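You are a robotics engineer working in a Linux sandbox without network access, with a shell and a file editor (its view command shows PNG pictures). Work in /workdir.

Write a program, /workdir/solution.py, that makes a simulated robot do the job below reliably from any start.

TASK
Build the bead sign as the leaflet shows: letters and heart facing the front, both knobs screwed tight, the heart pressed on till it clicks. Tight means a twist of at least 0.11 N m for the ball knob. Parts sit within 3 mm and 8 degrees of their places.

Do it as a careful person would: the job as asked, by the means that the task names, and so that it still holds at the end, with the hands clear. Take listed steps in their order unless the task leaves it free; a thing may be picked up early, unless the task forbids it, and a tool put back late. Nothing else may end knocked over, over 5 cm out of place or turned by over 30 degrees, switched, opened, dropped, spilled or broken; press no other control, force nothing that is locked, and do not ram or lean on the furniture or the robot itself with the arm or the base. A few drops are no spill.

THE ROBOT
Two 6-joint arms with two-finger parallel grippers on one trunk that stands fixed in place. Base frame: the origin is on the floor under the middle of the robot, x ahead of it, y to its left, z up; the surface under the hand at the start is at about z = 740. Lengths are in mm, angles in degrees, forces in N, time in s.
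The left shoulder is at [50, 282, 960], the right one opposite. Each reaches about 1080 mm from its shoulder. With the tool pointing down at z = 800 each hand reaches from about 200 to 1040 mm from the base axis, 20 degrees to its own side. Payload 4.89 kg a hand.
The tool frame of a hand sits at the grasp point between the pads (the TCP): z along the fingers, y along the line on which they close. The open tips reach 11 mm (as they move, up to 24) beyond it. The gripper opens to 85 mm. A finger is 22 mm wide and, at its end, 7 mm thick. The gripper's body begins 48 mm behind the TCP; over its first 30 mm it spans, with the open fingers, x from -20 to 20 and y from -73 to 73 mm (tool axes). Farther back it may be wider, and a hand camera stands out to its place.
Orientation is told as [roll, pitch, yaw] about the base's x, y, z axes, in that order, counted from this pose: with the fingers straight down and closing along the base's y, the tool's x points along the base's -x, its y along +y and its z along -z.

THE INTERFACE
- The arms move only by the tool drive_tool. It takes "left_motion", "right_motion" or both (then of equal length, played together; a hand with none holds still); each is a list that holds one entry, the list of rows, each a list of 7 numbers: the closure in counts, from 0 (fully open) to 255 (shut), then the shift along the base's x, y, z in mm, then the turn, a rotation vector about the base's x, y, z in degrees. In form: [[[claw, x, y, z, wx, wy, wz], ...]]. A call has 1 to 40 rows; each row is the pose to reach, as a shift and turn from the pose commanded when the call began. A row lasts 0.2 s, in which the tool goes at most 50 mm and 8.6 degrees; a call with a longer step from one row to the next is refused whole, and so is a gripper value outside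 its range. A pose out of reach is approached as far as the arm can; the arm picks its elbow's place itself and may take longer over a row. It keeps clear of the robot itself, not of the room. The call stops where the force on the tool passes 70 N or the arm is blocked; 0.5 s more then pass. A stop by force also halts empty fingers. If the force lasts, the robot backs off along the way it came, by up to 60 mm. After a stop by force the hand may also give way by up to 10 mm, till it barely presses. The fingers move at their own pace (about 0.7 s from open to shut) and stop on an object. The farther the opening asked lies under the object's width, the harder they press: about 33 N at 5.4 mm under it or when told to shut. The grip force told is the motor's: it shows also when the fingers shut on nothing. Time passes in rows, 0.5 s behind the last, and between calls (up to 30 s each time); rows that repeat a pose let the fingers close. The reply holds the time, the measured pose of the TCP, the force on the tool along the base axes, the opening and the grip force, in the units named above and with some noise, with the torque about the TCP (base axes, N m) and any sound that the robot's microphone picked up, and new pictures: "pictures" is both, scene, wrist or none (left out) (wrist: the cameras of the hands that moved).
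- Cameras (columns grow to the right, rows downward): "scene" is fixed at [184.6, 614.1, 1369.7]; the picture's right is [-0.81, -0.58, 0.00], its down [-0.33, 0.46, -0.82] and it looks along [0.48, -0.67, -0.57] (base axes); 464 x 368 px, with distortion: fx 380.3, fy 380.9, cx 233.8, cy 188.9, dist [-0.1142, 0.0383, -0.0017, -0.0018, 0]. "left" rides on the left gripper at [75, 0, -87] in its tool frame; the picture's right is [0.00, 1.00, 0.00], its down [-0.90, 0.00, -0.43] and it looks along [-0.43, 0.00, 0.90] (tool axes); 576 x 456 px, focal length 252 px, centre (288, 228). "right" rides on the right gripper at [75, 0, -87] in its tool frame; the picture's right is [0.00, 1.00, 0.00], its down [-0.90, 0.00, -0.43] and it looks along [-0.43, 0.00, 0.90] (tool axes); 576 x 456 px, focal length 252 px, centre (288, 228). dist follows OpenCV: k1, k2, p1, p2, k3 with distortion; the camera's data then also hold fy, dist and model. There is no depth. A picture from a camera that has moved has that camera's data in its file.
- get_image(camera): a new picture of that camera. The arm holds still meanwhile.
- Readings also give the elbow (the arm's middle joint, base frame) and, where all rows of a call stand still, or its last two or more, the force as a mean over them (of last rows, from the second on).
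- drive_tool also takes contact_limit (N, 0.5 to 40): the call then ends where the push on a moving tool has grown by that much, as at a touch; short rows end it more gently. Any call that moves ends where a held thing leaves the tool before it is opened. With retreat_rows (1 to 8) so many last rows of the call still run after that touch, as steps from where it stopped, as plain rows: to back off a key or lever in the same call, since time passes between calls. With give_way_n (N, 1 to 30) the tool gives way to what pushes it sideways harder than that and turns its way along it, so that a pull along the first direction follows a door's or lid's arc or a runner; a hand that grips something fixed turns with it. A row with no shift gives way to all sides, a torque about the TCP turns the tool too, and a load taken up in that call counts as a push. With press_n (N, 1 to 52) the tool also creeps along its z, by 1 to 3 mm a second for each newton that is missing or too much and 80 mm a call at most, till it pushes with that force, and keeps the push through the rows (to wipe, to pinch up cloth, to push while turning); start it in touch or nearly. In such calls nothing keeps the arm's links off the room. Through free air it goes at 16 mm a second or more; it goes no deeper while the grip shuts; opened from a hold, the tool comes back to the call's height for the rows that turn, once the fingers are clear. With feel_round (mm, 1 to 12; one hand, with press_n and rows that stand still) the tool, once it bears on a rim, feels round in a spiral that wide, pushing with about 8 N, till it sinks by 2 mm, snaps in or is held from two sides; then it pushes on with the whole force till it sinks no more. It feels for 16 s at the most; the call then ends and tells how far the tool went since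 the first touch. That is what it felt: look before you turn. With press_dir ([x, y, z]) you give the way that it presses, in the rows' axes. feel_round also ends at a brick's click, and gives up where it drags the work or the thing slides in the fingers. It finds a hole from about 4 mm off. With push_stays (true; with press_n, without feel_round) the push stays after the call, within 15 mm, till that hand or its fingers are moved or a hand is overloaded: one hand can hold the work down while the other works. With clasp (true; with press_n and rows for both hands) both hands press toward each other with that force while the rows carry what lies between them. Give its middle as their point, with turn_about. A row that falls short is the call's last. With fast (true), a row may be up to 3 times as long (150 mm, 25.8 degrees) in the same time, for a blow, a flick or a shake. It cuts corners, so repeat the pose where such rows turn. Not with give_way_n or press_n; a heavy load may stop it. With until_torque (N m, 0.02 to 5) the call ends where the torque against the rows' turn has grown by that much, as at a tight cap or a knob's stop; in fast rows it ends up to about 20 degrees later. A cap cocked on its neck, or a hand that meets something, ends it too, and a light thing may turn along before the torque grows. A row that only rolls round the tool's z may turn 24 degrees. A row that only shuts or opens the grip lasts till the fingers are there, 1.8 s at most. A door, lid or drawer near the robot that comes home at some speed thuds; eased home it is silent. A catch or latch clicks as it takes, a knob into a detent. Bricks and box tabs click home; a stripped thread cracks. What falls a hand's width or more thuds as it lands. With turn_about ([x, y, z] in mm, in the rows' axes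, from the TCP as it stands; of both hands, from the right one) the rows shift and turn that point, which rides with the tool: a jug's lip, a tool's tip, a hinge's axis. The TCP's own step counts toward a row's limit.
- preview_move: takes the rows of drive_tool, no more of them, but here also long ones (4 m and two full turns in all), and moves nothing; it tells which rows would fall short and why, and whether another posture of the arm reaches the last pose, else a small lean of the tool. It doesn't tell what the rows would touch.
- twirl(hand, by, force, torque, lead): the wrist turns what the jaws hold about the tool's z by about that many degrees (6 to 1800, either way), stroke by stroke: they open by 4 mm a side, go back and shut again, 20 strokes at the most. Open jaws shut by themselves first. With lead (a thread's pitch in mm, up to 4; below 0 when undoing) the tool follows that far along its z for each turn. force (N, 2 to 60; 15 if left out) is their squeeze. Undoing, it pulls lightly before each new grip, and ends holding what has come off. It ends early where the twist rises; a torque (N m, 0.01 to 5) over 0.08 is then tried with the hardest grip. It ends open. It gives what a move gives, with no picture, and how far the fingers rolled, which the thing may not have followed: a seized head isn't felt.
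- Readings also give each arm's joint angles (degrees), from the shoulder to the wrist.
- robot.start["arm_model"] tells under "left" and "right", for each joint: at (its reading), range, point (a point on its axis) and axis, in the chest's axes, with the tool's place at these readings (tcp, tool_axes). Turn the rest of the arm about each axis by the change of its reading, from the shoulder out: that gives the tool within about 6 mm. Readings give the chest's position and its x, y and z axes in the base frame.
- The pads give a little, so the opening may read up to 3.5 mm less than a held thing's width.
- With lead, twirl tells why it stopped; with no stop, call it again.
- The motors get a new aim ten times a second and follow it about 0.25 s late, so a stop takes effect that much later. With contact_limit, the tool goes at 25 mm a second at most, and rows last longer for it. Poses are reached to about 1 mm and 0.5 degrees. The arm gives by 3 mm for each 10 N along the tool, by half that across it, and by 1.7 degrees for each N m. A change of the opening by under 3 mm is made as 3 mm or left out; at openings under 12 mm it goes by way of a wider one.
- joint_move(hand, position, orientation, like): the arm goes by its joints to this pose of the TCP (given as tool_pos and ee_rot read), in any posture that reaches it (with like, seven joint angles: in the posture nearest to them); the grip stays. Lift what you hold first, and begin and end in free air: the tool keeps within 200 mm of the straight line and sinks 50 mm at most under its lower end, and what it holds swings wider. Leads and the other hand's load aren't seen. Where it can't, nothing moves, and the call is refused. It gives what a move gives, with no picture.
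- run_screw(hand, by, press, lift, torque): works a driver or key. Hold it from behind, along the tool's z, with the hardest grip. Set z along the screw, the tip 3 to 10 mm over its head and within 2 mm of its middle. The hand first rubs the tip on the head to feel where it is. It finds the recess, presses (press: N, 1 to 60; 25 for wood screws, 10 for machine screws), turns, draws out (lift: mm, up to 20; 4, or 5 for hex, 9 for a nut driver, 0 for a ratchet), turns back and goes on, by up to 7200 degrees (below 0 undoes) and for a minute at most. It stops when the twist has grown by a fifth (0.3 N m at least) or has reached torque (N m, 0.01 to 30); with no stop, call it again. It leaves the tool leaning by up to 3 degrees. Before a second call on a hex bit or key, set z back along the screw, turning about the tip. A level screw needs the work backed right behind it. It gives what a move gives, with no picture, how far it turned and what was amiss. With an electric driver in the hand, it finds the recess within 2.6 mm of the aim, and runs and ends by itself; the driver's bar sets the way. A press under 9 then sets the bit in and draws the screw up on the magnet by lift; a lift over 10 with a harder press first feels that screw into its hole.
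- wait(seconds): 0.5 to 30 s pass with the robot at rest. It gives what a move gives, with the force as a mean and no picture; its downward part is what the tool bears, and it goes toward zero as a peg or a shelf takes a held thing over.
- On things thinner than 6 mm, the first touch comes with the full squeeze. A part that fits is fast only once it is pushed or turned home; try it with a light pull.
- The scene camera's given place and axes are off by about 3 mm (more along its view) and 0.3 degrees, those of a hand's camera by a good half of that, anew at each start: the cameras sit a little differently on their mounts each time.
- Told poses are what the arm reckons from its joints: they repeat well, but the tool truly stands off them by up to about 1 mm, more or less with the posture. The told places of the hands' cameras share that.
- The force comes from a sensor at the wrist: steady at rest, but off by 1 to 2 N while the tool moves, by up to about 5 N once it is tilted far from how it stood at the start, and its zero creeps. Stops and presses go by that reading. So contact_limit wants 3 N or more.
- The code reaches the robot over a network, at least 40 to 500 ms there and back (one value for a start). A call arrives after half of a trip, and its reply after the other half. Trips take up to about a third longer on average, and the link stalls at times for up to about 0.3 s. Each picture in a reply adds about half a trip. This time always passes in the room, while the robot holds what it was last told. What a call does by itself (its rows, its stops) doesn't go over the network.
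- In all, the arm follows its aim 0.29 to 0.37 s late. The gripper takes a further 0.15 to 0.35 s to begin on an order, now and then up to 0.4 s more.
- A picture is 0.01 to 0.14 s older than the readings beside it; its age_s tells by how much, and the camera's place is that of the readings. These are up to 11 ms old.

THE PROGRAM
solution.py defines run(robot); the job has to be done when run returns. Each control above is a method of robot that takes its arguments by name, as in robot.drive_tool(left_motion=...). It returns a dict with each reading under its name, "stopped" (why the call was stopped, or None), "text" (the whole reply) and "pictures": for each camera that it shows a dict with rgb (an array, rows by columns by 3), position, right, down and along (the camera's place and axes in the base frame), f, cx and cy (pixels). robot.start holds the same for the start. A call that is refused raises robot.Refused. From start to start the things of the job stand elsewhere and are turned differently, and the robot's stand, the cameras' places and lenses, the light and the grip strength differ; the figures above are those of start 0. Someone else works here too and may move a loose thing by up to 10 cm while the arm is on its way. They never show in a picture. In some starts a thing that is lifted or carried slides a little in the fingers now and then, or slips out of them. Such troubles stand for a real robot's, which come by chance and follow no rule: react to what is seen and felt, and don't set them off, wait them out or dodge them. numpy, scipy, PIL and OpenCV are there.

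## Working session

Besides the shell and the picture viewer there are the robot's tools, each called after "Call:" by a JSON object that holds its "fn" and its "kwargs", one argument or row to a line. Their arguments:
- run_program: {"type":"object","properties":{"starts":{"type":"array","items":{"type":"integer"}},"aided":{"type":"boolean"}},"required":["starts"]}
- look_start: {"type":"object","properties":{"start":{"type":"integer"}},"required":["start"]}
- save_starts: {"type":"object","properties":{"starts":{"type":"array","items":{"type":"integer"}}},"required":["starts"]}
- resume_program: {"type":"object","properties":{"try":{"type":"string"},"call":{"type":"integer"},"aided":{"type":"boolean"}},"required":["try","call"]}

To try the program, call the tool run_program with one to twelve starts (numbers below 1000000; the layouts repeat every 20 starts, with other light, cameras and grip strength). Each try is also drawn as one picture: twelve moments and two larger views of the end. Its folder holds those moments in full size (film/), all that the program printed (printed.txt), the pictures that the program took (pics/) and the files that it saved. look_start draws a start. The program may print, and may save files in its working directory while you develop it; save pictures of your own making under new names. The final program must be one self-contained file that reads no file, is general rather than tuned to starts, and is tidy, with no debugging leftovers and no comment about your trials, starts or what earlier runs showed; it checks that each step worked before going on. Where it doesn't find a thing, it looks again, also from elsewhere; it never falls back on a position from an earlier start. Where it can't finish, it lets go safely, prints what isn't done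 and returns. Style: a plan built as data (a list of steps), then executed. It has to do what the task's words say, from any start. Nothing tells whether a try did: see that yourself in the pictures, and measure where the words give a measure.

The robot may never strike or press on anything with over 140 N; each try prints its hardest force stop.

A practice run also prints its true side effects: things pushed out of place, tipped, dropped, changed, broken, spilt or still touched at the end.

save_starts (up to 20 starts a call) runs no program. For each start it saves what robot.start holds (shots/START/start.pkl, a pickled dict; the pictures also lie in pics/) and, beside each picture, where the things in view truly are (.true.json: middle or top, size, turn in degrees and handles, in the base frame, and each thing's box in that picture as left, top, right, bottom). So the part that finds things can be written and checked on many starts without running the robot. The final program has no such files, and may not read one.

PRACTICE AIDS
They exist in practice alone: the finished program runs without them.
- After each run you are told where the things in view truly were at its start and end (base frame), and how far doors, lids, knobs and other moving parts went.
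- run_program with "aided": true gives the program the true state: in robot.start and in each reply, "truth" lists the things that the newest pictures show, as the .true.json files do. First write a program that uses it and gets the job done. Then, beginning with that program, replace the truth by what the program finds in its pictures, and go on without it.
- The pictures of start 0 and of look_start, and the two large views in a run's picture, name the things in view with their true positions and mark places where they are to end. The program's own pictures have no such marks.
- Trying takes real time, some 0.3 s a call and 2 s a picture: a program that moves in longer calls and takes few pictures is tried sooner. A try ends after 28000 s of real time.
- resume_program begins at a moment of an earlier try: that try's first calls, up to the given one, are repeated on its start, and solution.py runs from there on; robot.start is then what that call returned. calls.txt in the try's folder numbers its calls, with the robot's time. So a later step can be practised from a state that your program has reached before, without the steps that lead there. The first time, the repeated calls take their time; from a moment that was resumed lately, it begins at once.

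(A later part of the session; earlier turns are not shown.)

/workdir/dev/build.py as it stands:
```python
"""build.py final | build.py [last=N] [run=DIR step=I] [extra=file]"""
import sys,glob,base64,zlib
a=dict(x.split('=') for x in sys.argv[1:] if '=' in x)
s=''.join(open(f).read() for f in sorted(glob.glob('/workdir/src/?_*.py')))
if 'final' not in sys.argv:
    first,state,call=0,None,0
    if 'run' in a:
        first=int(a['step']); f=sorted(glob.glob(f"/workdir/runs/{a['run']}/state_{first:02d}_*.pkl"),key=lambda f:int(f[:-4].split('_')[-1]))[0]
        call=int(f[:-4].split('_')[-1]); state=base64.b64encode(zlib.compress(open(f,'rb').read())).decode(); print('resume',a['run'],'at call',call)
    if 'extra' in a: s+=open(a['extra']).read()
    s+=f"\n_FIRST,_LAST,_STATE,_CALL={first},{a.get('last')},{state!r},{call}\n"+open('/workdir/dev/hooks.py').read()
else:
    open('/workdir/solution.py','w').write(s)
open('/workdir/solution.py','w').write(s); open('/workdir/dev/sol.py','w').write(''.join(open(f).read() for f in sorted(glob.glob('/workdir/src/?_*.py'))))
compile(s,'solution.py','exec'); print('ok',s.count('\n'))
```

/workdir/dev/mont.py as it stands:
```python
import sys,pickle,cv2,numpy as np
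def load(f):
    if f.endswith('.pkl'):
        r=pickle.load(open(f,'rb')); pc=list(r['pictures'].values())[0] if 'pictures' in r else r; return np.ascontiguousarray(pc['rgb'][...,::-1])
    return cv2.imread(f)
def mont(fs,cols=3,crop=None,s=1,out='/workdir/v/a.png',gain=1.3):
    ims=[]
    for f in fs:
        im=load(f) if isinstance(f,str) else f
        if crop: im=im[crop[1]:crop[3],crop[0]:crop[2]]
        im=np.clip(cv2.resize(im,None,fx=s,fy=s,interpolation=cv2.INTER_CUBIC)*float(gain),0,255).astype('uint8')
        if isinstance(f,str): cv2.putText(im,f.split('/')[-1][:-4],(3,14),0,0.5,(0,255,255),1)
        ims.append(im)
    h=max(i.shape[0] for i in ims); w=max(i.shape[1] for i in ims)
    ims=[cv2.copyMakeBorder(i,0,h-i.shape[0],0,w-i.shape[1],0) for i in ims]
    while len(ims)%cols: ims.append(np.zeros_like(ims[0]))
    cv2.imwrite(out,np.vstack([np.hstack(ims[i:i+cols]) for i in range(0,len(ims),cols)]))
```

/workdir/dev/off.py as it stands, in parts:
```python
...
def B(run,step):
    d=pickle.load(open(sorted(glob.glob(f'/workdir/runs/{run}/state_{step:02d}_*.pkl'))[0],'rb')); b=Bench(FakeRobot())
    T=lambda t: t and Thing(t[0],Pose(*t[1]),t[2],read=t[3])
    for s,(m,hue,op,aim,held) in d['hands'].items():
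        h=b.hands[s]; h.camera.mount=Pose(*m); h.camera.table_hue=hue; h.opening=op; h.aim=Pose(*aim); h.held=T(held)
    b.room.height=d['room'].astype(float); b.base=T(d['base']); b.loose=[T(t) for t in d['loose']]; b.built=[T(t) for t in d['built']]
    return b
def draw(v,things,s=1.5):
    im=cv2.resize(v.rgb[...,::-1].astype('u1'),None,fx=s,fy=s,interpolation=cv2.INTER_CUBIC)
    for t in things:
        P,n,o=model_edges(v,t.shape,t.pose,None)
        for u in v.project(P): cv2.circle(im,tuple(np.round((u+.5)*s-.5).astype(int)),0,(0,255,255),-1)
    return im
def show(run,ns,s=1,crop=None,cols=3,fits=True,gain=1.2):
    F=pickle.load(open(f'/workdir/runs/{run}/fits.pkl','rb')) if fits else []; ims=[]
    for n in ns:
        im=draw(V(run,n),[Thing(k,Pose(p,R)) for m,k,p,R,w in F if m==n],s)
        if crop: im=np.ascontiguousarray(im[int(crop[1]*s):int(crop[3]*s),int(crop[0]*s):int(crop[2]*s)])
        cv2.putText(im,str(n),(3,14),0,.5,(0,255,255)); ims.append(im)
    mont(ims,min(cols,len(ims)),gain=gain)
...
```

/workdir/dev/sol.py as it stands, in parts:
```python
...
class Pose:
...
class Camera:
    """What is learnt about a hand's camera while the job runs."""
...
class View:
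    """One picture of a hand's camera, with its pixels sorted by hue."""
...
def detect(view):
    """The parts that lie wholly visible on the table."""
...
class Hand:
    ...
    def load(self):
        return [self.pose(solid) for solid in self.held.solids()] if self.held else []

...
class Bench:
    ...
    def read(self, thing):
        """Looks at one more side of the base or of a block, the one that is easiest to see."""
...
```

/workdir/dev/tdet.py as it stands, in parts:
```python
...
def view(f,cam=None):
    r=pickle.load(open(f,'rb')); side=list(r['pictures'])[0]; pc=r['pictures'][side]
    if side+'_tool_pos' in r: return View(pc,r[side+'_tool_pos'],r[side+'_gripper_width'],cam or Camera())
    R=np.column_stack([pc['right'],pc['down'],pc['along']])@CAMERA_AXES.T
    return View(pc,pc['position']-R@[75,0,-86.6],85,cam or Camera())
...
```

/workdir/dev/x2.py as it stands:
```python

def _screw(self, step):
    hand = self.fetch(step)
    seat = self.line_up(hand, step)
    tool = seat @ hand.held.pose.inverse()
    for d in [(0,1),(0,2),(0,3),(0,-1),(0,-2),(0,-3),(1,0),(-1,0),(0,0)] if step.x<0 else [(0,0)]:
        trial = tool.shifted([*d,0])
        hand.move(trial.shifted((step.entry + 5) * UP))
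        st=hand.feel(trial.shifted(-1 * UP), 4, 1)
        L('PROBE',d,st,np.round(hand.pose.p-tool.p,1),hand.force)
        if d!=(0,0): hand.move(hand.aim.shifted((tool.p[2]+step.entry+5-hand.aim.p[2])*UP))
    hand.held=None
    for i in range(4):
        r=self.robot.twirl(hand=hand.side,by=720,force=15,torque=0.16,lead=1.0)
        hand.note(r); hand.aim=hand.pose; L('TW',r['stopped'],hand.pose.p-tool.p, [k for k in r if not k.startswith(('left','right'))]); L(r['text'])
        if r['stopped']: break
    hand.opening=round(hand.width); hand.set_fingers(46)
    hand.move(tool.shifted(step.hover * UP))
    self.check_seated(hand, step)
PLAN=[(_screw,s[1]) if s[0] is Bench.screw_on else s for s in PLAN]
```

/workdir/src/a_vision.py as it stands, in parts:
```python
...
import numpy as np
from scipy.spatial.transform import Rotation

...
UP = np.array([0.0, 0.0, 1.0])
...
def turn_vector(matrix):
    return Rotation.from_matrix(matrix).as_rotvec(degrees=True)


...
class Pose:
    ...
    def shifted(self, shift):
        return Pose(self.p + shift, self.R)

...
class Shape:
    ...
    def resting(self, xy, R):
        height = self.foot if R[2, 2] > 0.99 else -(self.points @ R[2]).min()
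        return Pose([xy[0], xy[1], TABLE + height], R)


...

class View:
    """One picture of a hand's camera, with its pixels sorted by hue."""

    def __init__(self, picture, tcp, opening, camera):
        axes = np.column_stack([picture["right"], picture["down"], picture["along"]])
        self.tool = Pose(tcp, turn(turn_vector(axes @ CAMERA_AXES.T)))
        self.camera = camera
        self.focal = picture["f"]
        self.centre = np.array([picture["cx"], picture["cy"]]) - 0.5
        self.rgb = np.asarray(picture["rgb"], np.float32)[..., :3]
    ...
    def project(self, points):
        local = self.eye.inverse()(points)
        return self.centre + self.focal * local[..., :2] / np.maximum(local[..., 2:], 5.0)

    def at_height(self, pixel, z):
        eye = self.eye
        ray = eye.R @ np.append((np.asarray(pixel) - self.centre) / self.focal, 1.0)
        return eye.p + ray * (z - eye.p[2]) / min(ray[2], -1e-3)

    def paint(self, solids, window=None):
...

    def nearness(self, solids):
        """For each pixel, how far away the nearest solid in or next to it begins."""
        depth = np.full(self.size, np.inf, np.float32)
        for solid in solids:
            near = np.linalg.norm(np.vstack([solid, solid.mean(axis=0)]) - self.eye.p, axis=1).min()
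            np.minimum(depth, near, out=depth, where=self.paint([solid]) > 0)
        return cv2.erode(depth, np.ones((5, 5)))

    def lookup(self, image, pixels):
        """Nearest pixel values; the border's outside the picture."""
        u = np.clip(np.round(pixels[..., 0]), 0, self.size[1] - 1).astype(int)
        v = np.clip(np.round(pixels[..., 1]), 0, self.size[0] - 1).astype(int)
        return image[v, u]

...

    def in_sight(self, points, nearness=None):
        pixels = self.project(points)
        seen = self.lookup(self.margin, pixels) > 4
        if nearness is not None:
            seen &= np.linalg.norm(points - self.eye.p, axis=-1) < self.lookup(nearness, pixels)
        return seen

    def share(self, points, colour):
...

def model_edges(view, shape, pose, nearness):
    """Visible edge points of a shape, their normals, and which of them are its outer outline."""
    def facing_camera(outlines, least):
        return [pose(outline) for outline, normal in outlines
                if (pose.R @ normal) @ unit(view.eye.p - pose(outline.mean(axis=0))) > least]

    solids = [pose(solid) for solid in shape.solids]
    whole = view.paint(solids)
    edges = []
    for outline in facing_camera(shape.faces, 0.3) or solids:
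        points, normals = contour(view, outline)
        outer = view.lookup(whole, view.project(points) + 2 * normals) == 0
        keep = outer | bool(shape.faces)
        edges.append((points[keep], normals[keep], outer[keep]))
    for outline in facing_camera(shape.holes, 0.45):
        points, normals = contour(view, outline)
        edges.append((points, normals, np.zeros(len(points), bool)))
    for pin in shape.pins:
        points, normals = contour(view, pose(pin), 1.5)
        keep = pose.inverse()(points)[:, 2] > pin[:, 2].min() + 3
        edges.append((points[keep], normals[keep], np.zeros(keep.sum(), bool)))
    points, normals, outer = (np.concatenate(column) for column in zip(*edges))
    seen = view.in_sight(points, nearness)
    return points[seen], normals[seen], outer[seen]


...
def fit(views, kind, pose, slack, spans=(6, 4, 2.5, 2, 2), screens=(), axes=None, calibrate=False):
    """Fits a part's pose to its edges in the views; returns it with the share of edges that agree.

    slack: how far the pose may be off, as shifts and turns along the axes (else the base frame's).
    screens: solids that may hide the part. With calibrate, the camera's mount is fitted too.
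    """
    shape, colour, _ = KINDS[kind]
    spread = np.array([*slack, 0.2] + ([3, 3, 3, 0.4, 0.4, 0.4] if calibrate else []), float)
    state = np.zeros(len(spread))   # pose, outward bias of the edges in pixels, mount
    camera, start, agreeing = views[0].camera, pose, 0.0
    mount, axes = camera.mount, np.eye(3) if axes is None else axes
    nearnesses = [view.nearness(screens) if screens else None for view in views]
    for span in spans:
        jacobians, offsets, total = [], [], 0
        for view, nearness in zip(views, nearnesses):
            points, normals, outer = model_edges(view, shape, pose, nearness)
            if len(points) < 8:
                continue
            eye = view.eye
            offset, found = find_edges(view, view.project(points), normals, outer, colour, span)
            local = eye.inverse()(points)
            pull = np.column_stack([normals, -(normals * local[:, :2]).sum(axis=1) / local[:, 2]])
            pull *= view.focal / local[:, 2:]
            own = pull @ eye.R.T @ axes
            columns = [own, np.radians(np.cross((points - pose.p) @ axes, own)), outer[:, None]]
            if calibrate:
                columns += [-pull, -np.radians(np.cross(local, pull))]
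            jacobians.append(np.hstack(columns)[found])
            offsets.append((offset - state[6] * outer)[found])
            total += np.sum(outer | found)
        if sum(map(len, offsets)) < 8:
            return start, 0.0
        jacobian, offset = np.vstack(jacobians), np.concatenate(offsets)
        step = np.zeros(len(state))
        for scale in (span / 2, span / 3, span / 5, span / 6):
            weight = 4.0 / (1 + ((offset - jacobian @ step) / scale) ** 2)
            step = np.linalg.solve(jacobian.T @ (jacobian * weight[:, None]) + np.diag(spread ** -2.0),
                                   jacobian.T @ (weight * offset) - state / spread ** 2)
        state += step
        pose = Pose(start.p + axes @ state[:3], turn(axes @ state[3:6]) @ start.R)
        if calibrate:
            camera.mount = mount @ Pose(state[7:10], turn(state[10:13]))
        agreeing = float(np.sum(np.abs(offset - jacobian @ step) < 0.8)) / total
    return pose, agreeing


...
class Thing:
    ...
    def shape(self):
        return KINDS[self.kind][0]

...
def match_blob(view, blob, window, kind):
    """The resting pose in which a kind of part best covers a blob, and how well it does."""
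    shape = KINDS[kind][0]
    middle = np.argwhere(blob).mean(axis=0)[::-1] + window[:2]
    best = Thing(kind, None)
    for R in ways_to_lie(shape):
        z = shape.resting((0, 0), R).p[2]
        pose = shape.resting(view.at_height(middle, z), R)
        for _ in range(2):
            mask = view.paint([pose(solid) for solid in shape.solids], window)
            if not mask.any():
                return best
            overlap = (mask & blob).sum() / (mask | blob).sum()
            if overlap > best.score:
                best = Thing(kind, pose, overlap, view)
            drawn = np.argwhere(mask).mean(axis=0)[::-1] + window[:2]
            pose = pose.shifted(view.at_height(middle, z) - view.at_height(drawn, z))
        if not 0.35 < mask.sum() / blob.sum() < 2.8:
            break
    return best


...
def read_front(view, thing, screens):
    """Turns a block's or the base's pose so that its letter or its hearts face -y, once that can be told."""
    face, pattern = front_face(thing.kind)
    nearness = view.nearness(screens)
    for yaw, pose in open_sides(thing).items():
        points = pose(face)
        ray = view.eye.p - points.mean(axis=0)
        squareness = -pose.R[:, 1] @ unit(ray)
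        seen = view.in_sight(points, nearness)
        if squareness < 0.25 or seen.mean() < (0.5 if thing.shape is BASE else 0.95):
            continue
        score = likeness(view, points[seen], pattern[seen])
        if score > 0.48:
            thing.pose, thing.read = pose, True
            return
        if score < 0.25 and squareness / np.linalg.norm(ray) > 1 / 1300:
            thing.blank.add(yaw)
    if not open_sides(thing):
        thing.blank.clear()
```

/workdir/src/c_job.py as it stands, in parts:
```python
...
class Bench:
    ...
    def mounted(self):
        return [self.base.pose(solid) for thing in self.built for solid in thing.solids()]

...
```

View /workdir/v/a.png

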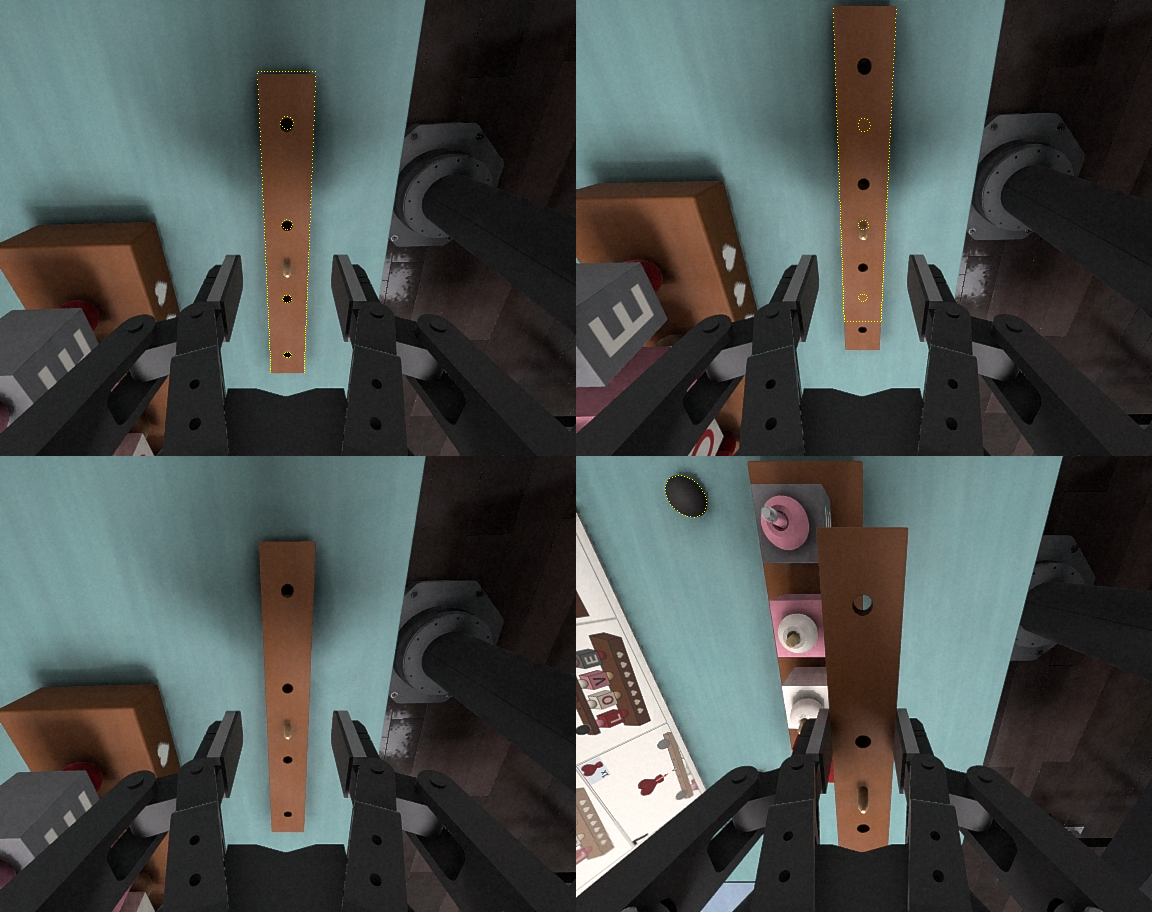

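```bash
cd /workdir && python3 - <<'E'
import re
p='src/a_vision.py'; s=open(p).read()
s=s.replace('''    def at_height(self, pixel, z):
        eye = self.eye
        ray = eye.R @ np.append((np.asarray(pixel) - self.centre) / self.focal, 1.0)
        return eye.p + ray * (z - eye.p[2]) / min(ray[2], -1e-3)
''','''    def centroid(self, mask, window, z):
        """The middle of the area that a mask covers at a height."""
        eye = self.eye
        pixels = np.argwhere(mask)[:, ::-1] + window[:2]
        rays = np.column_stack([(pixels - self.centre) / self.focal, np.ones(len(pixels))]) @ eye.R.T
        depths = (z - eye.p[2]) / np.minimum(rays[:, 2], -0.05)
        return eye.p + np.average(rays * depths[:, None], axis=0, weights=np.abs(depths) ** 3 + 1e-9)
''')
s=s.replace('''    middle = np.argwhere(blob).mean(axis=0)[::-1] + window[:2]
    best = Thing(kind, None)
''','''    best = Thing(kind, None)
''')
s=s.replace('''        pose = shape.resting(view.at_height(middle, z), R)
''','''        middle = view.centroid(blob, window, z)
        pose = shape.resting(middle, R)
''')
s=s.replace('''            drawn = np.argwhere(mask).mean(axis=0)[::-1] + window[:2]
            pose = pose.shifted(view.at_height(middle, z) - view.at_height(drawn, z))
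''','''            pose = pose.shifted((middle - view.centroid(mask, window, z)) * (1, 1, 0))
''')
s=s.replace('''        jacobians, offsets, total = [], [], 0
''','''        jacobians, offsets, directions, expected = [], [], [], 2 * np.eye(2)
''')
s=s.replace('''            total += np.sum(outer | found)
''','''            directions.append(normals[found])
            expected += normals[outer | found].T @ normals[outer | found]
''')
s=s.replace('''        agreeing = float(np.sum(np.abs(offset - jacobian @ step) < 0.8)) / total
''','''        good = np.vstack(directions)[np.abs(offset - jacobian @ step) < 0.8]
        agreeing = float(np.linalg.eigvals(np.linalg.solve(expected, good.T @ good)).real.min())
''')
s=s.replace('''returns it with the share of edges that agree.

''','''returns it with the share of edges that agree,
    counted in the direction in which that share is least.

''')
open(p,'w').write(s)
E
grep -n at_height src/*.py; cp dev/sol.py dev/sol_old.py; python3 dev/build.py; cat dev/tdet.py
```

```text
ok 1335
import sys,pickle,glob,json,time; sys.path[:0]=['/workdir/src','/workdir/dev']
from a_vision import *
from mont import mont
np.set_printoptions(precision=2,suppress=True,linewidth=170)
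NM={'sign base':'base','top rail':'rail','ball knob':'knob','red letter block':'L block','white letter block':'O block','pink letter block':'V block','grey letter block':'E block','heart topper':'heart'}
def nm(n): return NM.get(n,n.replace(' sign',''))
def draw(v,things,s=1.5):
    im=cv2.resize(v.rgb[...,::-1].astype('u1'),None,fx=s,fy=s,interpolation=cv2.INTER_CUBIC)
    for t in things:
        P,n,o=model_edges(v,t.shape,t.pose,None)
        for u in v.project(P): cv2.circle(im,tuple(np.round((u+.5)*s-.5).astype(int)),0,(0,255,255),-1)
        cv2.putText(im,f'{t.kind} {t.score:.2f}',tuple((v.project(t.pose.p)*s+[12,-12]).astype(int)),0,.4,(0,255,255))
    e=cv2.resize(((v.margin>0)&(v.margin<1.5)).astype('u1'),None,fx=s,fy=s)>0; im[e]=(0,255,0)
    return im
def view(f,cam=None):
    r=pickle.load(open(f,'rb')); side=list(r['pictures'])[0]; pc=r['pictures'][side]
    if side+'_tool_pos' in r: return View(pc,r[side+'_tool_pos'],r[side+'_gripper_width'],cam or Camera())
    R=np.column_stack([pc['right'],pc['down'],pc['along']])@CAMERA_AXES.T
    return View(pc,pc['position']-R@[75,0,-86.6],85,cam or Camera())
if __name__=='__main__':
    L={}; ims=[]
    for run in sorted(glob.glob('/workdir/runs/005_*')):
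        tr=pickle.load(open(run+'/truth.pkl','rb')); hit=np.zeros(len(tr),int); t0=time.time()
        for side in('left','right'):
            cam=Camera()
            for n in 's0 s1 c0 c1 c2 c3'.split():
                v=view(f'{run}/{side}_{n}.pkl',cam); D=detect(v)
                if run.endswith('start7') and n in('s0','s1'): ims.append(draw(v,D))
                for t in D:
                    m=[i for i,x in enumerate(tr) if nm(x['name'])==t.kind and np.linalg.norm(x['centre'][:2]-t.pose.p[:2])<15]
                    if m and t.shape in(BLOCK,BASE):
                        y0=t.pose.yaw; sc=read_front(v,t); per=t.shape.period; k=int(round((tr[m[0]]['yaw']-y0)/per))%len(sc)
                        if sc[k]: L.setdefault('front '+t.kind,[]).append((sc[k],wrap(y0-tr[m[0]]['yaw'],per)))
                        L.setdefault('blank '+t.kind,[]).append((max(x for i,x in enumerate(sc) if i!=k),0))
                    if m: hit[m[0]]+=1; L.setdefault(t.kind,[]).append((t.score,np.linalg.norm(tr[m[0]]['centre'][:2]-t.pose.p[:2]) if m else 0))
                    elif t.kind!='heart': print('false',run[-3:],side,n,t.kind,t.pose.p,round(t.score,2))
                    else: L.setdefault(t.kind,[]).append((t.score,np.linalg.norm(tr[m[0]]['centre'][:2]-t.pose.p[:2]) if m else 0))
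        print(run[-3:],hit,round(time.time()-t0,1))
    for k,v in L.items(): print(k,len(v),*np.percentile(v,[0,10,50,90,100],axis=0).T)
    mont(ims,2,gain=1.1)
```

```bash
cd /workdir && cat > dev/cmp.py <<'E'
import sys,pickle,glob,time; sys.path.insert(0,'/workdir/dev')
import sol, sol_old, numpy as np
np.set_printoptions(precision=2,suppress=True,linewidth=170)
def V(M,f):
    d=pickle.load(open(f,'rb')); return M.View(d['pic'],d['tcp'],d['w'],M.Camera(M.Pose(*d['mount']),d['hue']))
S={}
for run in sys.argv[1:]:
  for f in sorted(glob.glob(f'/workdir/runs/{run}/v*.pkl')):
    a=sol_old.detect(V(sol_old,f)); b=sol.detect(V(sol,f))
    for t in a:
        m=[u for u in b if u.kind==t.kind and np.linalg.norm(u.pose.p-t.pose.p)<3]
        if not m: print(f[-20:],'only old',t.kind,t.pose.p,round(t.score,2))
        else: S.setdefault(t.kind,[]).append((t.score,m[0].score))
    for t in b:
        if not [u for u in a if u.kind==t.kind and np.linalg.norm(u.pose.p-t.pose.p)<3]: print(f[-20:],'only new',t.kind,t.pose.p,round(t.score,2))
for k,v in S.items(): print(k,len(v),*np.percentile(v,[0,10,50],axis=0).T)
E
ls runs/0{08,09,10,11,12}_start0 | grep -c 'v0'; python3 dev/cmp.py 013_start0 008_start0
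```

```text
131
/013_start0/v005.pkl only old rail [ 517.91 -178.99  747.4 ] 0.87
/013_start0/v005.pkl only new rail [ 517.74 -175.61  746.86] 0.94
/013_start0/v006.pkl only old rail [ 517.56 -182.75  747.16] 0.88
/013_start0/v006.pkl only new rail [ 517.65 -175.7   746.97] 0.94
/013_start0/v007.pkl only old rail [ 516.8  -204.54  746.92] 0.86
/013_start0/v007.pkl only new rail [ 517.54 -174.91  746.77] 0.93
/013_start0/v008.pkl only old rail [ 517.15 -180.79  746.62] 0.85
/013_start0/v008.pkl only new rail [ 517.29 -174.96  746.95] 0.93
/013_start0/v009.pkl only old rail [ 516.65 -205.48  747.24] 0.86
/013_start0/v009.pkl only new rail [ 517.42 -174.66  747.05] 0.91
/013_start0/v011.pkl only old rail [ 516.39 -211.04  746.88] 0.89
/013_start0/v011.pkl only new rail [ 517.32 -174.82  746.82] 0.93
knob 31 [0.87 0.92 0.95] [0.79 0.82 0.86]
white bead 26 [0.76 0.91 0.96] [0.71 0.82 0.9 ]
pink bead 19 [0.77 0.81 0.87] [0.7  0.73 0.79]
rail 12 [0.87 0.88 0.94] [0.73 0.85 0.89]
heart 10 [0.84 0.89 0.93] [0.78 0.82 0.87]
red bead 33 [0.93 0.94 0.96] [0.86 0.87 0.89]
L block 15 [0.94 0.94 0.95] [0.89 0.89 0.92]
beige bead 23 [0.81 0.84 0.87] [0.74 0.76 0.81]
base 12 [0.87 0.88 0.91] [0.75 0.82 0.88]
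O block 19 [0.94 0.95 0.97] [0.91 0.91 0.94]
E block 2 [0.92 0.92 0.92] [0.85 0.86 0.87]
V block 6 [0.91 0.91 0.94] [0.86 0.88 0.91]
```

```bash
cd /workdir && python3 dev/build.py last=19 run=013_start0 step=16 extra=dev/x2.py
```

```text
resume 013_start0 at call 271
ok 1355
```

Call:
{"fn": "resume_program", "kwargs": {
  "try": "runs/013_start0",
  "call": 271,
  "aided": true
}}

```text
start 0: the program ran to its end; ended at 754 s after 54 calls; force stops 0; side effects: ls knob0 on the floor; picture: runs/014_start0/film.png
truly, at the start (base frame, mm): sign base middle [659.0, -60.0, 814.0], turned -90.0 degrees; red sign bead middle [572.0, -257.0, 751.0], turned -72.0 degrees; beige sign bead middle [644.0, -390.0, 751.0], turned -125.0 degrees; beige sign bead middle [766.0, -271.0, 751.0], turned -108.0 degrees; red sign bead middle [568.0, -182.0, 751.0], turned -107.0 degrees; pink sign bead middle [488.0, -371.0, 751.0], turned -81.0 degrees; white sign bead middle [645.0, -248.0, 751.0], turned -95.0 degrees; white sign bead middle [683.0, -332.0, 751.0], turned -73.0 degrees; pink sign bead middle [575.0, -316.0, 751.0], turned -127.0 degrees; red letter block middle [512.0, 55.0, 761.0], turned 169.0 degrees; white letter block middle [782.0, -72.0, 761.0], turned 121.0 degrees; pink letter block middle [528.0, 236.0, 761.0], turned 140.0 degrees; grey letter block middle [831.0, 256.0, 761.0], turned -133.0 degrees; top rail middle [517.0, -175.0, 754.0], turned 88.0 degrees; ball knob middle [771.0, -192.0, 754.0], turned -107.0 degrees; ball knob middle [803.0, -330.0, 754.0], turned -159.0 degrees
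truly, at the end (base frame, mm): sign base middle [660.0, -58.0, 814.0], turned -90.0 degrees; red sign bead middle [660.0, -157.0, 789.0], turned 23.0 degrees; beige sign bead middle [660.0, -91.0, 789.0], turned -16.0 degrees; pink sign bead middle [660.0, 40.0, 853.0], turned -33.0 degrees; red letter block middle [660.0, 41.0, 821.0], turned -90.0 degrees; white letter block middle [660.0, -25.0, 821.0], turned -90.0 degrees; pink letter block middle [660.0, -92.0, 821.0], turned -90.0 degrees; grey letter block middle [660.0, -157.0, 821.0], turned -90.0 degrees; top rail middle [660.0, -58.0, 879.0], turned 90.0 degrees; ball knob middle [539.0, -46.0, 14.0], turned -49.0 degrees; ball knob middle [803.0, -330.0, 754.0], turned -159.0 degrees; heart topper middle [765.0, 174.0, 750.0], turned -15.0 degrees; leaflet middle [967.0, -13.0, 873.0], turned -86.0 degrees; red silk rose middle [511.0, 535.0, 760.0], turned 145.0 degrees; masking tape middle [936.0, 310.0, 752.0], turned -90.0 degrees; pink silk rose middle [591.0, 535.0, 760.0], turned -27.0 degrees
y", line 1352, in run
    _run(_Proxy(robot))
    ~~~~^^^^^^^^^^^^^^^
  File "solution.py", line 1240, in run
    action(bench, *arguments)
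    ~~~~~~^^^^^^^^^^^^^^^^^^^
  File "solution.py", line 1338, in g
    return action(b, *a)
  File "solution.py", line 1259, in _screw
    self.check_seated(hand, step)
    ~~~~~~~~~~~~~~~~~^^^^^^^^^^^^
  File "solution.py", line 1160, in check_seated
    raise Setback(f"the {step.kind} is not in its place")
<run_path>.Setback: the knob is not in its place

calls 325 clock 753.9 cpu 2 setbacks ['#325 the knob is not in its place']
```

```bash
cd /workdir; grep -vE "^(left_|right_|chest|clock)" runs/014_start0/log.txt | cut -c1-330 | sed -e 's/the force on the tool changed by as much as was asked.*//' | head -110
```

```text
== step 16 thread (Seat(kind='rail', x=0, z=124.0, tip=147.0, yaw=0.0),) call 271 t0
  choose rail [ 517.6 -182.8  747.2] r[ 0.  -0.  88.5] cost 0.9 right pick [ 517.6 -182.8  765.8] r[ 0.   0.  88.5] direct True
   #272 t639 drive r n3  p[ 659.4 -157.5  937.1] r[ 0.   0.  90.1] F[ 0.1  0.  -1.1] Tz-0.020 w47.6 
   #273 t642 drive r n10  p[ 517.5 -182.6  825.6] r[ 0.2  0.1 88.8] F[ 0.2 -0.5  0.1] Tz0.000 w47.6 
   #274 t643 drive r n2 {'pictures': 'wrist'} p[ 517.6 -182.6  825.8] r[ 0.1  0.1 88.8] F[ 0.1 -0.4 -0.1] Tz0.000 w47.6 
   view 1
  look rail /4
  choose rail [ 517.1 -174.9  747.1] r[ 0.   0.  88.5] cost 0.7 right pick [ 517.1 -174.9  765.8] r[ 0.   0.  88.5] direct True
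   #275 t644 drive r n2  p[ 517.1 -175.   825.6] r[ 0.1  0.1 88.8] F[ 0.  -0.4 -0.5] Tz0.000 w47.6 
   #276 t648 drive r n15 {'contact_limit': 7} p[ 517.4 -174.7  765.8] r[ 0.  -0.1 88.5] F[ 0.   0.  -0.2] Tz-0.010 w47.6 
   #277 t650 drive r n3  p[ 517.4 -174.7  765.9] r[ 0.  -0.1 88.5] F[-0.1  0.   0.1] Tz0.030 w32.0 
   #278 t651 drive r n3  p[ 517.2 -175.   820.7] r[ 0.  -0.1 88.5] F[ 0.   0.  -1.9] Tz-0.020 w32.0 
   #279 t654 drive r n10  p[614.4 -58.2 937.9] r[ 0.  -0.3 90. ] F[-0.2 -0.5 -0.8] Tz-0.010 w32.0 
   #280 t655 drive r n2 {'pictures': 'wrist'} p[614.4 -58.4 937.9] r[ 0.  -0.3 90. ] F[-0.1 -0.7 -0.8] Tz-0.010 w32.0 
   view 2
   fit[sight_load] rail v2 ag 0.72 d[0.32, 0.06, -0.18] w[-0.01, -0.01, -0.12] -> [614.4 -58.6 919.2] r[  0.    0.3 -89.9]
   fit[sight_base] base v2 ag 0.72 d[0.13, -0.51, -0.76] w[0.05, -0.07, 0.01] -> [659.8 -59.3 739.2] r[  0.1   0.1 -89.9]
  line_up [659.6 -59.4 870.2] r[  0.    0.  -89.9] held [ 0.3  0.1 18.7] r[180.   -0.   -0.1]
   #281 t657 drive r n3  p[659.7 -59.4 915.6] r[ 0.   0.2 89.9] F[-0.1  0.1 -0.8] Tz-0.010 w32.0 
   #282 t660 drive r n12 {'contact_limit': 4} p[660.2 -59.  898.8] r[ 0.   0.2 89.9] F[ 0.  -0.3 -0.6] Tz0.000 w32.0 
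   #283 t662 drive r n3 {'contact_limit': 6} p[660.3 -59.  890.6] r[ 0.   0.1 89.9] F[ 0.2 -0.4  0.7] Tz0.010 w32.0 stopped in row 3 (right hand): 
   #284 t664 drive r n3  p[659.5 -59.4 890.9] r[ 0.   0.1 89.9] F[ 0.1  0.1 -0.1] Tz0.000 w44.1 
   #285 t665 drive r n3  p[659.1 -59.5 937.1] r[ 0.   0.1 89.9] F[ 0.3 -0.1 -1.1] Tz-0.030 w44.1 
   #286 t666 drive r n2 {'pictures': 'wrist'} p[659.1 -59.4 936.9] r[ 0.   0.1 89.9] F[ 0.3 -0.1 -0.9] Tz-0.030 w44.1 
   view 3
  look knob /3
   fit[sight_base] base v3 ag 0.74 d[0.18, -0.51, -0.66] w[0.06, -0.08, -0.03] -> [660.  -59.8 739.3] r[  0.1   0.1 -89.9]
   fit[check_seated] rail v3 ag 0.74 d[-0.07, -0.2, 2.67] w[-0.33, -0.05, 0.18] -> [659.8 -60.1 873. ] r[  0.1  -0.3 -89.7]
== step 17 _screw (Seat(kind='knob', x=-99.0, z=138.0, tip=147.0, yaw=0.0),) call 286 t666
  choose knob [ 772.5 -191.   753. ] r[ 0.  -0.  -0.3] cost 0.8 right pick [ 772.5 -191.   768.5] r[ 0.   0.  59.7] direct True
   #287 t668 drive r n3  p[659.1 -59.5 937. ] r[ 0.   0.1 89.9] F[ 0.2 -0.1 -1. ] Tz-0.030 w47.2 
   #288 t671 drive r n11  p[ 772.8 -191.2  828.1] r[-0.1  0.2 59.9] F[ 0.  -0.6 -0.3] Tz-0.010 w47.2 
   #289 t672 drive r n2 {'pictures': 'wrist'} p[ 772.8 -191.3  828.2] r[-0.1  0.2 59.9] F[-0.1 -0.5 -0.2] Tz-0.010 w47.2 
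   view 4
  look knob knob /3
  choose knob [ 771.6 -191.6  753. ] r[-0.  -0.   6.9] cost 0.5 right pick [ 771.6 -191.6  768.4] r[ 0.   0.  51.9] direct True
   #290 t673 drive r n3  p[ 772.1 -191.7  828.4] r[-0.1  0.1 51.9] F[ 0.2 -0.2 -0.1] Tz0.000 w47.2 
   #291 t677 drive r n15 {'contact_limit': 7} p[ 771.8 -191.5  768.4] r[-0.1  0.2 51.9] F[0.1 0.  0. ] Tz0.000 w47.2 
   #292 t679 drive r n3  p[ 771.9 -191.5  769.2] r[-0.1 -0.1 51.9] F[ 0.3 -0.1  0.3] Tz-0.020 w30.0 
   #293 t680 drive r n3  p[ 771.8 -191.6  823.7] r[-0.1 -0.1 51.9] F[ 0.6 -0.2 -0.8] Tz-0.010 w30.0 
   #294 t684 drive r n13  p[659.6  39.8 941.4] r[ 0.1 -0.2 90. ] F[ 0.4 -0.7 -0.8] Tz-0.010 w30.0 
   #295 t685 drive r n2 {'pictures': 'wrist'} p[659.6  39.5 941.2] r[ 0.1 -0.2 90. ] F[ 0.4 -0.7 -0.7] Tz-0.010 w30.0 
   view 5
   fit[sight_load] knob v5 ag 0.55 d[0.75, 0.05, -0.27] w[-0.0, 0.03, 0.0] -> [659.5  38.8 925.3] r[ -0.1   0.1 -90. ]
   fit[sight_base] base v5 ag 0.79 d[0.07, -0.73, -0.45] w[0.3, 0.03, -0.05] -> [660.1 -60.5 739.5] r[ -0.    0.3 -90. ]
  line_up [660.1  37.6 891.1] r[  0.   0. -90.] held [ 0.8  0.1 15.9] r[180.   0.   0.]
   #296 t686 drive r n2  p[660.   39.6 921. ] r[ 0.1 -0.2 90. ] F[ 0.  -0.1 -0.1] Tz0.000 w30.0 
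   #297 t688 drive r n16 {'contact_limit': 4} p[659.9  39.6 913.7] r[ 0.1 -0.2 90. ] F[-0.3 -0.5 -0.1] Tz-0.010 w30.0 stopped in row 10 (right hand): 
PROBE (0, 1) True [-0.2  1.2  6.7] [-0.3 -0.5 -0.1]
   #298 t690 drive r n2  p[659.6  39.9 921.4] r[ 0.1 -0.2 90. ] F[ 0.1 -0.5 -0.6] Tz-0.020 w30.0 
   #299 t691 drive r n2  p[660.5  40.2 921.2] r[ 0.1 -0.2 90. ] F[ 0.  -0.3 -0.9] Tz-0.030 w30.0 
   #300 t694 drive r n16 {'contact_limit': 4} p[660.2  40.5 913.9] r[ 0.  -0.2 90. ] F[ 0.1 -0.1  0.3] Tz0.010 w29.6 stopped in row 11 (right hand): 
PROBE (0, 2) True [0.1 2.1 6.9] [ 0.1 -0.1  0.3]
   #301 t695 drive r n2  p[660.2  40.3 921.3] r[ 0.1 -0.2 90. ] F[ 0.2 -0.3 -0.7] Tz-0.010 w29.6 
   #302 t696 drive r n2  p[660.2  41.6 920.9] r[ 0.1 -0.2 90. ] F[ 0.3 -0.1 -0.8] Tz-0.020 w29.6 
   #303 t699 drive r n15 {'contact_limit': 4} p[660.4  41.3 913.9] r[-0.1  0.1 90. ] F[ 0.1 -0.2  0.4] Tz-0.010 w29.6 stopped in row 11 (right hand): 
PROBE (0, 3) True [0.3 2.9 6.9] [ 0.1 -0.2  0.4]
   #304 t700 drive r n2  p[660.3  41.3 920.9] r[-0.1  0.1 90. ] F[ 0.2  0.  -0.7] Tz-0.020 w29.6 
   #305 t701 drive r n2  p[660.5  37.3 920.6] r[-0.1  0.1 90. ] F[-0.1  0.2 -0.8] Tz-0.010 w29.6 
   #306 t703 drive r n15 {'contact_limit': 4} p[660.2  37.4 916.1] r[-0.1  0.1 90. ] F[ 0.3 -0.7  0.3] Tz-0.010 w29.6 stopped in row 8 (right hand): 
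PROBE (0, -1) True [ 0.1 -1.   9.1] [ 0.3 -0.7  0.3]
   #307 t704 drive r n2  p[660.2  37.3 920.9] r[-0.1  0.1 90. ] F[ 0.  -0.5 -0.9] Tz-0.020 w29.6 
   #308 t705 drive r n2  p[659.9  36.  920.9] r[-0.1  0.1 90. ] F[ 0.  -0.1 -0.8] Tz-0.010 w29.6 
   #309 t708 drive r n15 {'contact_limit': 4} p[659.9  36.1 916.2] r[-0.1  0.1 90. ] F[0.2 0.  0.2] Tz0.000 w29.6 stopped in row 8 (right hand): 
PROBE (0, -2) True [-0.2 -2.3  9.2] [0.2 0.  0.2]
   #310 t709 drive r n2  p[659.8  36.  920.9] r[-0.1  0.1 90. ] F[ 0.  -0.3 -0.4] Tz-0.010 w29.6 
   #311 t710 drive r n2  p[660.3  35.4 920.6] r[-0.1  0.1 90. ] F[ 0.2 -0.2 -1. ] Tz-0.020 w29.6 
   #312 t712 drive r n15 {'contact_limit': 4} p[660.   35.6 916.2] r[-0.1  0.1 90. ] F[-0.2  0.  -0.1] Tz0.000 w29.6 stopped in row 8 (right hand): 
PROBE (0, -3) True [-0.1 -2.8  9.2] [-0.2  0.  -0.1]
   #313 t713 drive r n2  p[660.1  35.7 921. ] r[-0.1  0.1 90. ] F[ 0.2 -0.2 -0.6] Tz-0.020 w29.6 
   #314 t714 drive r n2  p[661.   38.2 920.9] r[ 0.2 -0.3 90. ] F[-0.1 -0.4 -0.3] Tz-0.010 w29.6 
   #315 t717 drive r n15 {'contact_limit': 4} p[660.9  38.2 916.1] r[ 0.2 -0.3 90. ] F[ 0.2 -0.1  0.4] Tz-0.020 w29.6 stopped in row 8 (right hand): 
PROBE (1, 0) True [ 0.8 -0.2  9.1] [ 0.2 -0.1  0.4]
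   #316 t718 drive r n2  p[660.8  38.2 920.9] r[ 0.2 -0.3 90. ] F[ 0.7  0.  -0.8] Tz-0.020 w29.6 
   #317 t719 drive r n2  p[659.4  38.4 921.3] r[ 0.2 -0.3 90. ] F[ 0.5 -0.3 -0.4] Tz-0.020 w29.6 
   #318 t721 drive r n16 {'contact_limit': 4} p[659.4  38.6 916.2] r[-0.1  0.1 90. ] F[ 0.4 -0.1  0.4] Tz-0.010 w29.6 stopped in row 9 (right hand): 
PROBE (-1, 0) True [-0.7  0.2  9.2] [ 0.4 -0.1  0.4]
   #319 t722 drive r n2  p[659.2  38.6 921.3] r[-0.1  0.1 90. ] F[ 0.3 -0.2 -0.8] Tz-0.030 w29.6 
   #320 t724 drive r n2  p[660.1  37.7 921.2] r[-0.1  0.1 90. ] F[ 0.4 -0.2 -0.7] Tz-0.020 w29.6 
   #321 t726 drive r n16 {'contact_limit': 4} p[659.9  38.  916.2] r[-0.1  0.1 90. ] F[ 0.4 -0.1  0.3] Tz-0.010 w29.6 stopped in row 9 (right hand): 
PROBE (0, 0) True [-0.2 -0.4  9.2] [ 0.4 -0.1  0.3]
   #322 t749 twirl r n0 {'hand': 'right', 'by': 720, 'force': 15, 'torque': 0.16, 'lead': 1.0} p[659.7  37.3 913.3] r[ 0.  -0.1 60.5] F[-0.2  0.3  0. ] Tz0.000 w0.0 heard: thud, thud, thud | fingers rolled: 210.0 | strokes: 2 | stopped: the grip shut on nothing
TW the grip shut on nothing [-0.4 -1.1  6.3] ['stopped', 'text', 'clock', 'chest position', 'chest axes', 'heard', 'fingers rolled', 'strokes', 'truth', 'pictures']
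heard: thud, thud, thud
fingers rolled: 210.0
strokes: 2
stopped: the grip shut on nothing
   #323 t751 drive r n3  p[659.7  37.3 913.3] r[ 0.  -0.1 60.5] F[-0.1  0.   0.1] Tz0.000 w46.8 
   #324 t753 drive r n6  p[659.9  38.2 940.9] r[-0.1 -0.1 89.9] F[-0.4 -0.3 -1. ] Tz-0.020 w46.8 
   #325 t754 drive r n2 {'pictures': 'wrist'} p[660.   38.3 940.8] r[-0.1 -0.1 89.8] F[ 0.1 -0.4 -0.9] Tz-0.020 w46.8 
   view 6
  look  /2
   fit[sight_base] base v6 ag 0.77 d[0.96, 1.73, -0.45] w[0.25, 0.05, 0.18] -> [661.  -58.8 739.5] r[ -0.    0.3 -89.8]
   fit[check_seated] knob v6 ag 0.25 d[-0.34, -0.22, 2.06] w[0.0, -0.0, -0.29] -> [660.4  39.3 893. ] r[ -0.    0.3 -90.1]
!! SETBACK the knob is not in its place
Traceback (most recent call last):
  File "solution.py", line 1352, in run
    _run(_Proxy(robot))
    ~~~~^^^^^^^^^^^^^^^
  File "solution.py", line 1240, in run
    action(bench, *arguments)
    ~~~~~~^^^^^^^^^^^^^^^^^^^
  File "solution.py", line 1338, in g
    return action(b, *a)
  File "solution.py", line 1259, in _screw
    self.check_seated(hand, step)
    ~~~~~~~~~~~~~~~~~^^^^^^^^^^^^
  File "solution.py", line 1160, in check_seated
    raise Setback(f"the {step.kind} is not in its place")
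<run_path>.Setback: the knob is not in its place
```

```bash
cd /workdir && python3 - <<'E'
import sys; sys.path.insert(0,'dev')
from off import *
show('014_start0',(2,3,5,6),s=1.5,crop=(110,0,466,420),cols=2)
for n in (2,3,5,6):
    print(n,[(t['name'],np.array(t['centre']),t.get('yaw')) for t in V('014_start0',n).truth if t['name'] in('sign base','top rail','ball knob')])
E
```

```text
2 [('sign base', array([659., -60., 814.]), -90.0), ('top rail', array([614., -59., 926.]), 90.0), ('ball knob', array([ 771., -192.,  754.]), -107.0), ('ball knob', array([ 803., -330.,  754.]), -159.0)]
3 [('sign base', array([659., -60., 814.]), -90.0), ('top rail', array([659., -60., 879.]), 90.0), ('ball knob', array([ 771., -192.,  754.]), -107.0), ('ball knob', array([ 803., -330.,  754.]), -159.0)]
5 [('sign base', array([659., -60., 814.]), -90.0), ('top rail', array([659., -60., 879.]), 90.0), ('ball knob', array([660.,  39., 926.]), -69.0), ('ball knob', array([ 803., -330.,  754.]), -159.0)]
6 [('sign base', array([660., -58., 814.]), -90.0), ('top rail', array([660., -58., 879.]), 90.0), ('ball knob', array([ 803., -330.,  754.]), -159.0)]
```

View /workdir/v/a.png

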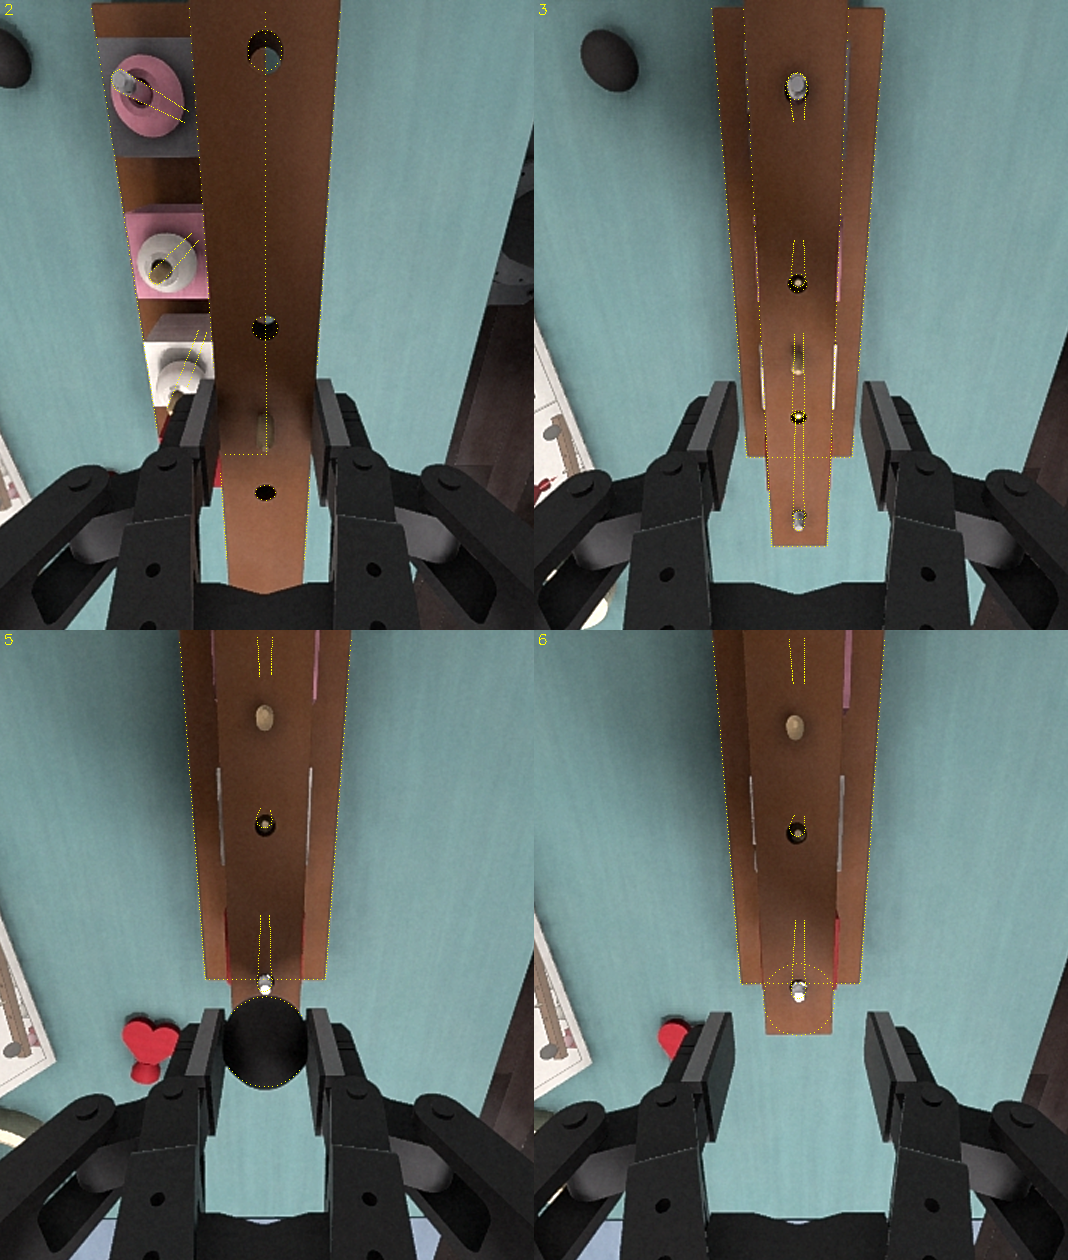

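```bash
cd /workdir && python3 - <<'E'
p='src/a_vision.py'; s=open(p).read()
a=s.index('    def nearness(self, solids):'); b=s.index('    def lookup(self')
s=s[:a]+s[b:]
s=s.replace('''    def in_sight(self, points, nearness=None):
        pixels = self.project(points)
        seen = self.lookup(self.margin, pixels) > 4
        if nearness is not None:
            seen &= np.linalg.norm(points - self.eye.p, axis=-1) < self.lookup(nearness, pixels)
        return seen
''','''    def in_sight(self, points, screens=()):
        """Which points are hidden neither by the gripper nor by one of the screens."""
        seen = self.lookup(self.margin, self.project(points)) > 4
        for screen in screens:
            seen[seen] = ~screen.hides(self.eye.p, points[seen])
        return seen
''')
s=s.replace('''class View:
''','''class Screen:
    """A convex solid, a little enlarged, that hides what lies behind it."""

    def __init__(self, solid):
        self.planes = np.unique(ConvexHull(solid).equations.round(4), axis=0) - (0, 0, 0, 1.2)

    def hides(self, eye, points):
        normals, offsets = self.planes[:, :3], self.planes[:, 3]
        rates = (points - eye) @ normals.T + 1e-9
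        crossings = -(normals @ eye + offsets) / rates
        enters = np.where(rates < 0, crossings, 0).max(axis=1, initial=0)
        return enters < np.where(rates > 0, crossings, 1).min(axis=1, initial=1)


class View:
''')
s=s.replace('from scipy.spatial.transform import Rotation','from scipy.spatial import ConvexHull\nfrom scipy.spatial.transform import Rotation')
s=s.replace('def model_edges(view, shape, pose, nearness):','def model_edges(view, shape, pose, screens):').replace('seen = view.in_sight(points, nearness)\n    return points[seen]','seen = view.in_sight(points, screens)\n    return points[seen]')
s=s.replace('''    nearnesses = [view.nearness(screens) if screens else None for view in views]
''','''    screens = [Screen(solid) for solid in screens]
''').replace('''        for view, nearness in zip(views, nearnesses):
            points, normals, outer = model_edges(view, shape, pose, nearness)''','''        for view in views:
            points, normals, outer = model_edges(view, shape, pose, screens)''')
s=s.replace('''    nearness = view.nearness(screens)
''','''    screens = [Screen(solid) for solid in screens]
''').replace('view.in_sight(points, nearness)','view.in_sight(points, screens)')
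open(p,'w').write(s)
p='dev/off.py'; s=open(p).read()
s=s.replace("def draw(v,things,s=1.5):","def draw(v,things,s=1.5,screens=()):").replace("model_edges(v,t.shape,t.pose,None)","model_edges(v,t.shape,t.pose,[Screen(x) for x in screens])")
open(p,'w').write(s)
E
grep -n nearness src/*.py; python3 dev/build.py; python3 - <<'E'
import sys,time; sys.path.insert(0,'/workdir/dev')
from off import *
b=B('014_start0',17); print(b.base.pose.p,b.base.pose.yaw); ims=[]
b.built[-1].pose=b.built[-1].pose.shifted(1*UP)
for n in (3,5,6):
    v=V('014_start0',n); t0=time.time()
    p,ag=fit([v],'base',b.base.pose,(1.5,1.5,1,.15,.15,1),(3,2.5,2,2),screens=b.mounted())
    print(n,p.p,turn_vector(p.R@b.base.pose.R.T),round(ag,2),p([-99,0,147]),p([99,0,147]),time.time()-t0)
    r,ag=fit([v],'rail',b.base.pose@b.built[-1].pose,(1.5,1.5,1.5,.15,.15,1),(3,2.5,2,2))
    print('  rail',r.p,round(ag,2),r([-99,0,7]),r([99,0,7]))
    im=draw(v,[Thing('base',p)],6,b.mounted()); u=v.project(p([99 if n==3 else -99,0,140]))*6
    ims.append(np.ascontiguousarray(im[max(int(u[1])-200,0):int(u[1])+200,int(u[0])-180:int(u[0])+180]))
mont(ims,3,gain=1.3)
E
```

```text
ok 1342
[660.01 -59.79 740.  ] -89.90793534704088
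3 [660.01 -59.84 739.52] [ 0.02 -0.08 -0.  ] 0.9 [659.66  39.11 886.55] [ 659.97 -158.89  886.49] 0.06319880485534668
  rail [659.76 -60.14 872.85] 0.71 [659.28  38.89 879.54] [ 660.23 -159.11  880.16]
5 [660.15 -59.92 739.35] [ 0.03 -0.08 -0.03] 0.82 [659.85  38.99 886.41] [ 660.05 -159.01  886.29] 0.05822396278381348
  rail [660.08 -59.19 872.57] 0.39 [659.43  39.8  879.63] [ 660.73 -158.19  879.51]
6 [661.09 -58.12 739.4 ] [ 0.05 -0.04  0.13] 0.74 [660.6   40.75 886.49] [ 661.38 -157.25  886.32] 0.058667898178100586
  rail [661.58 -57.98 871.8 ] 0.73 [660.89  41.01 878.8 ] [ 662.26 -156.98  878.8 ]
```

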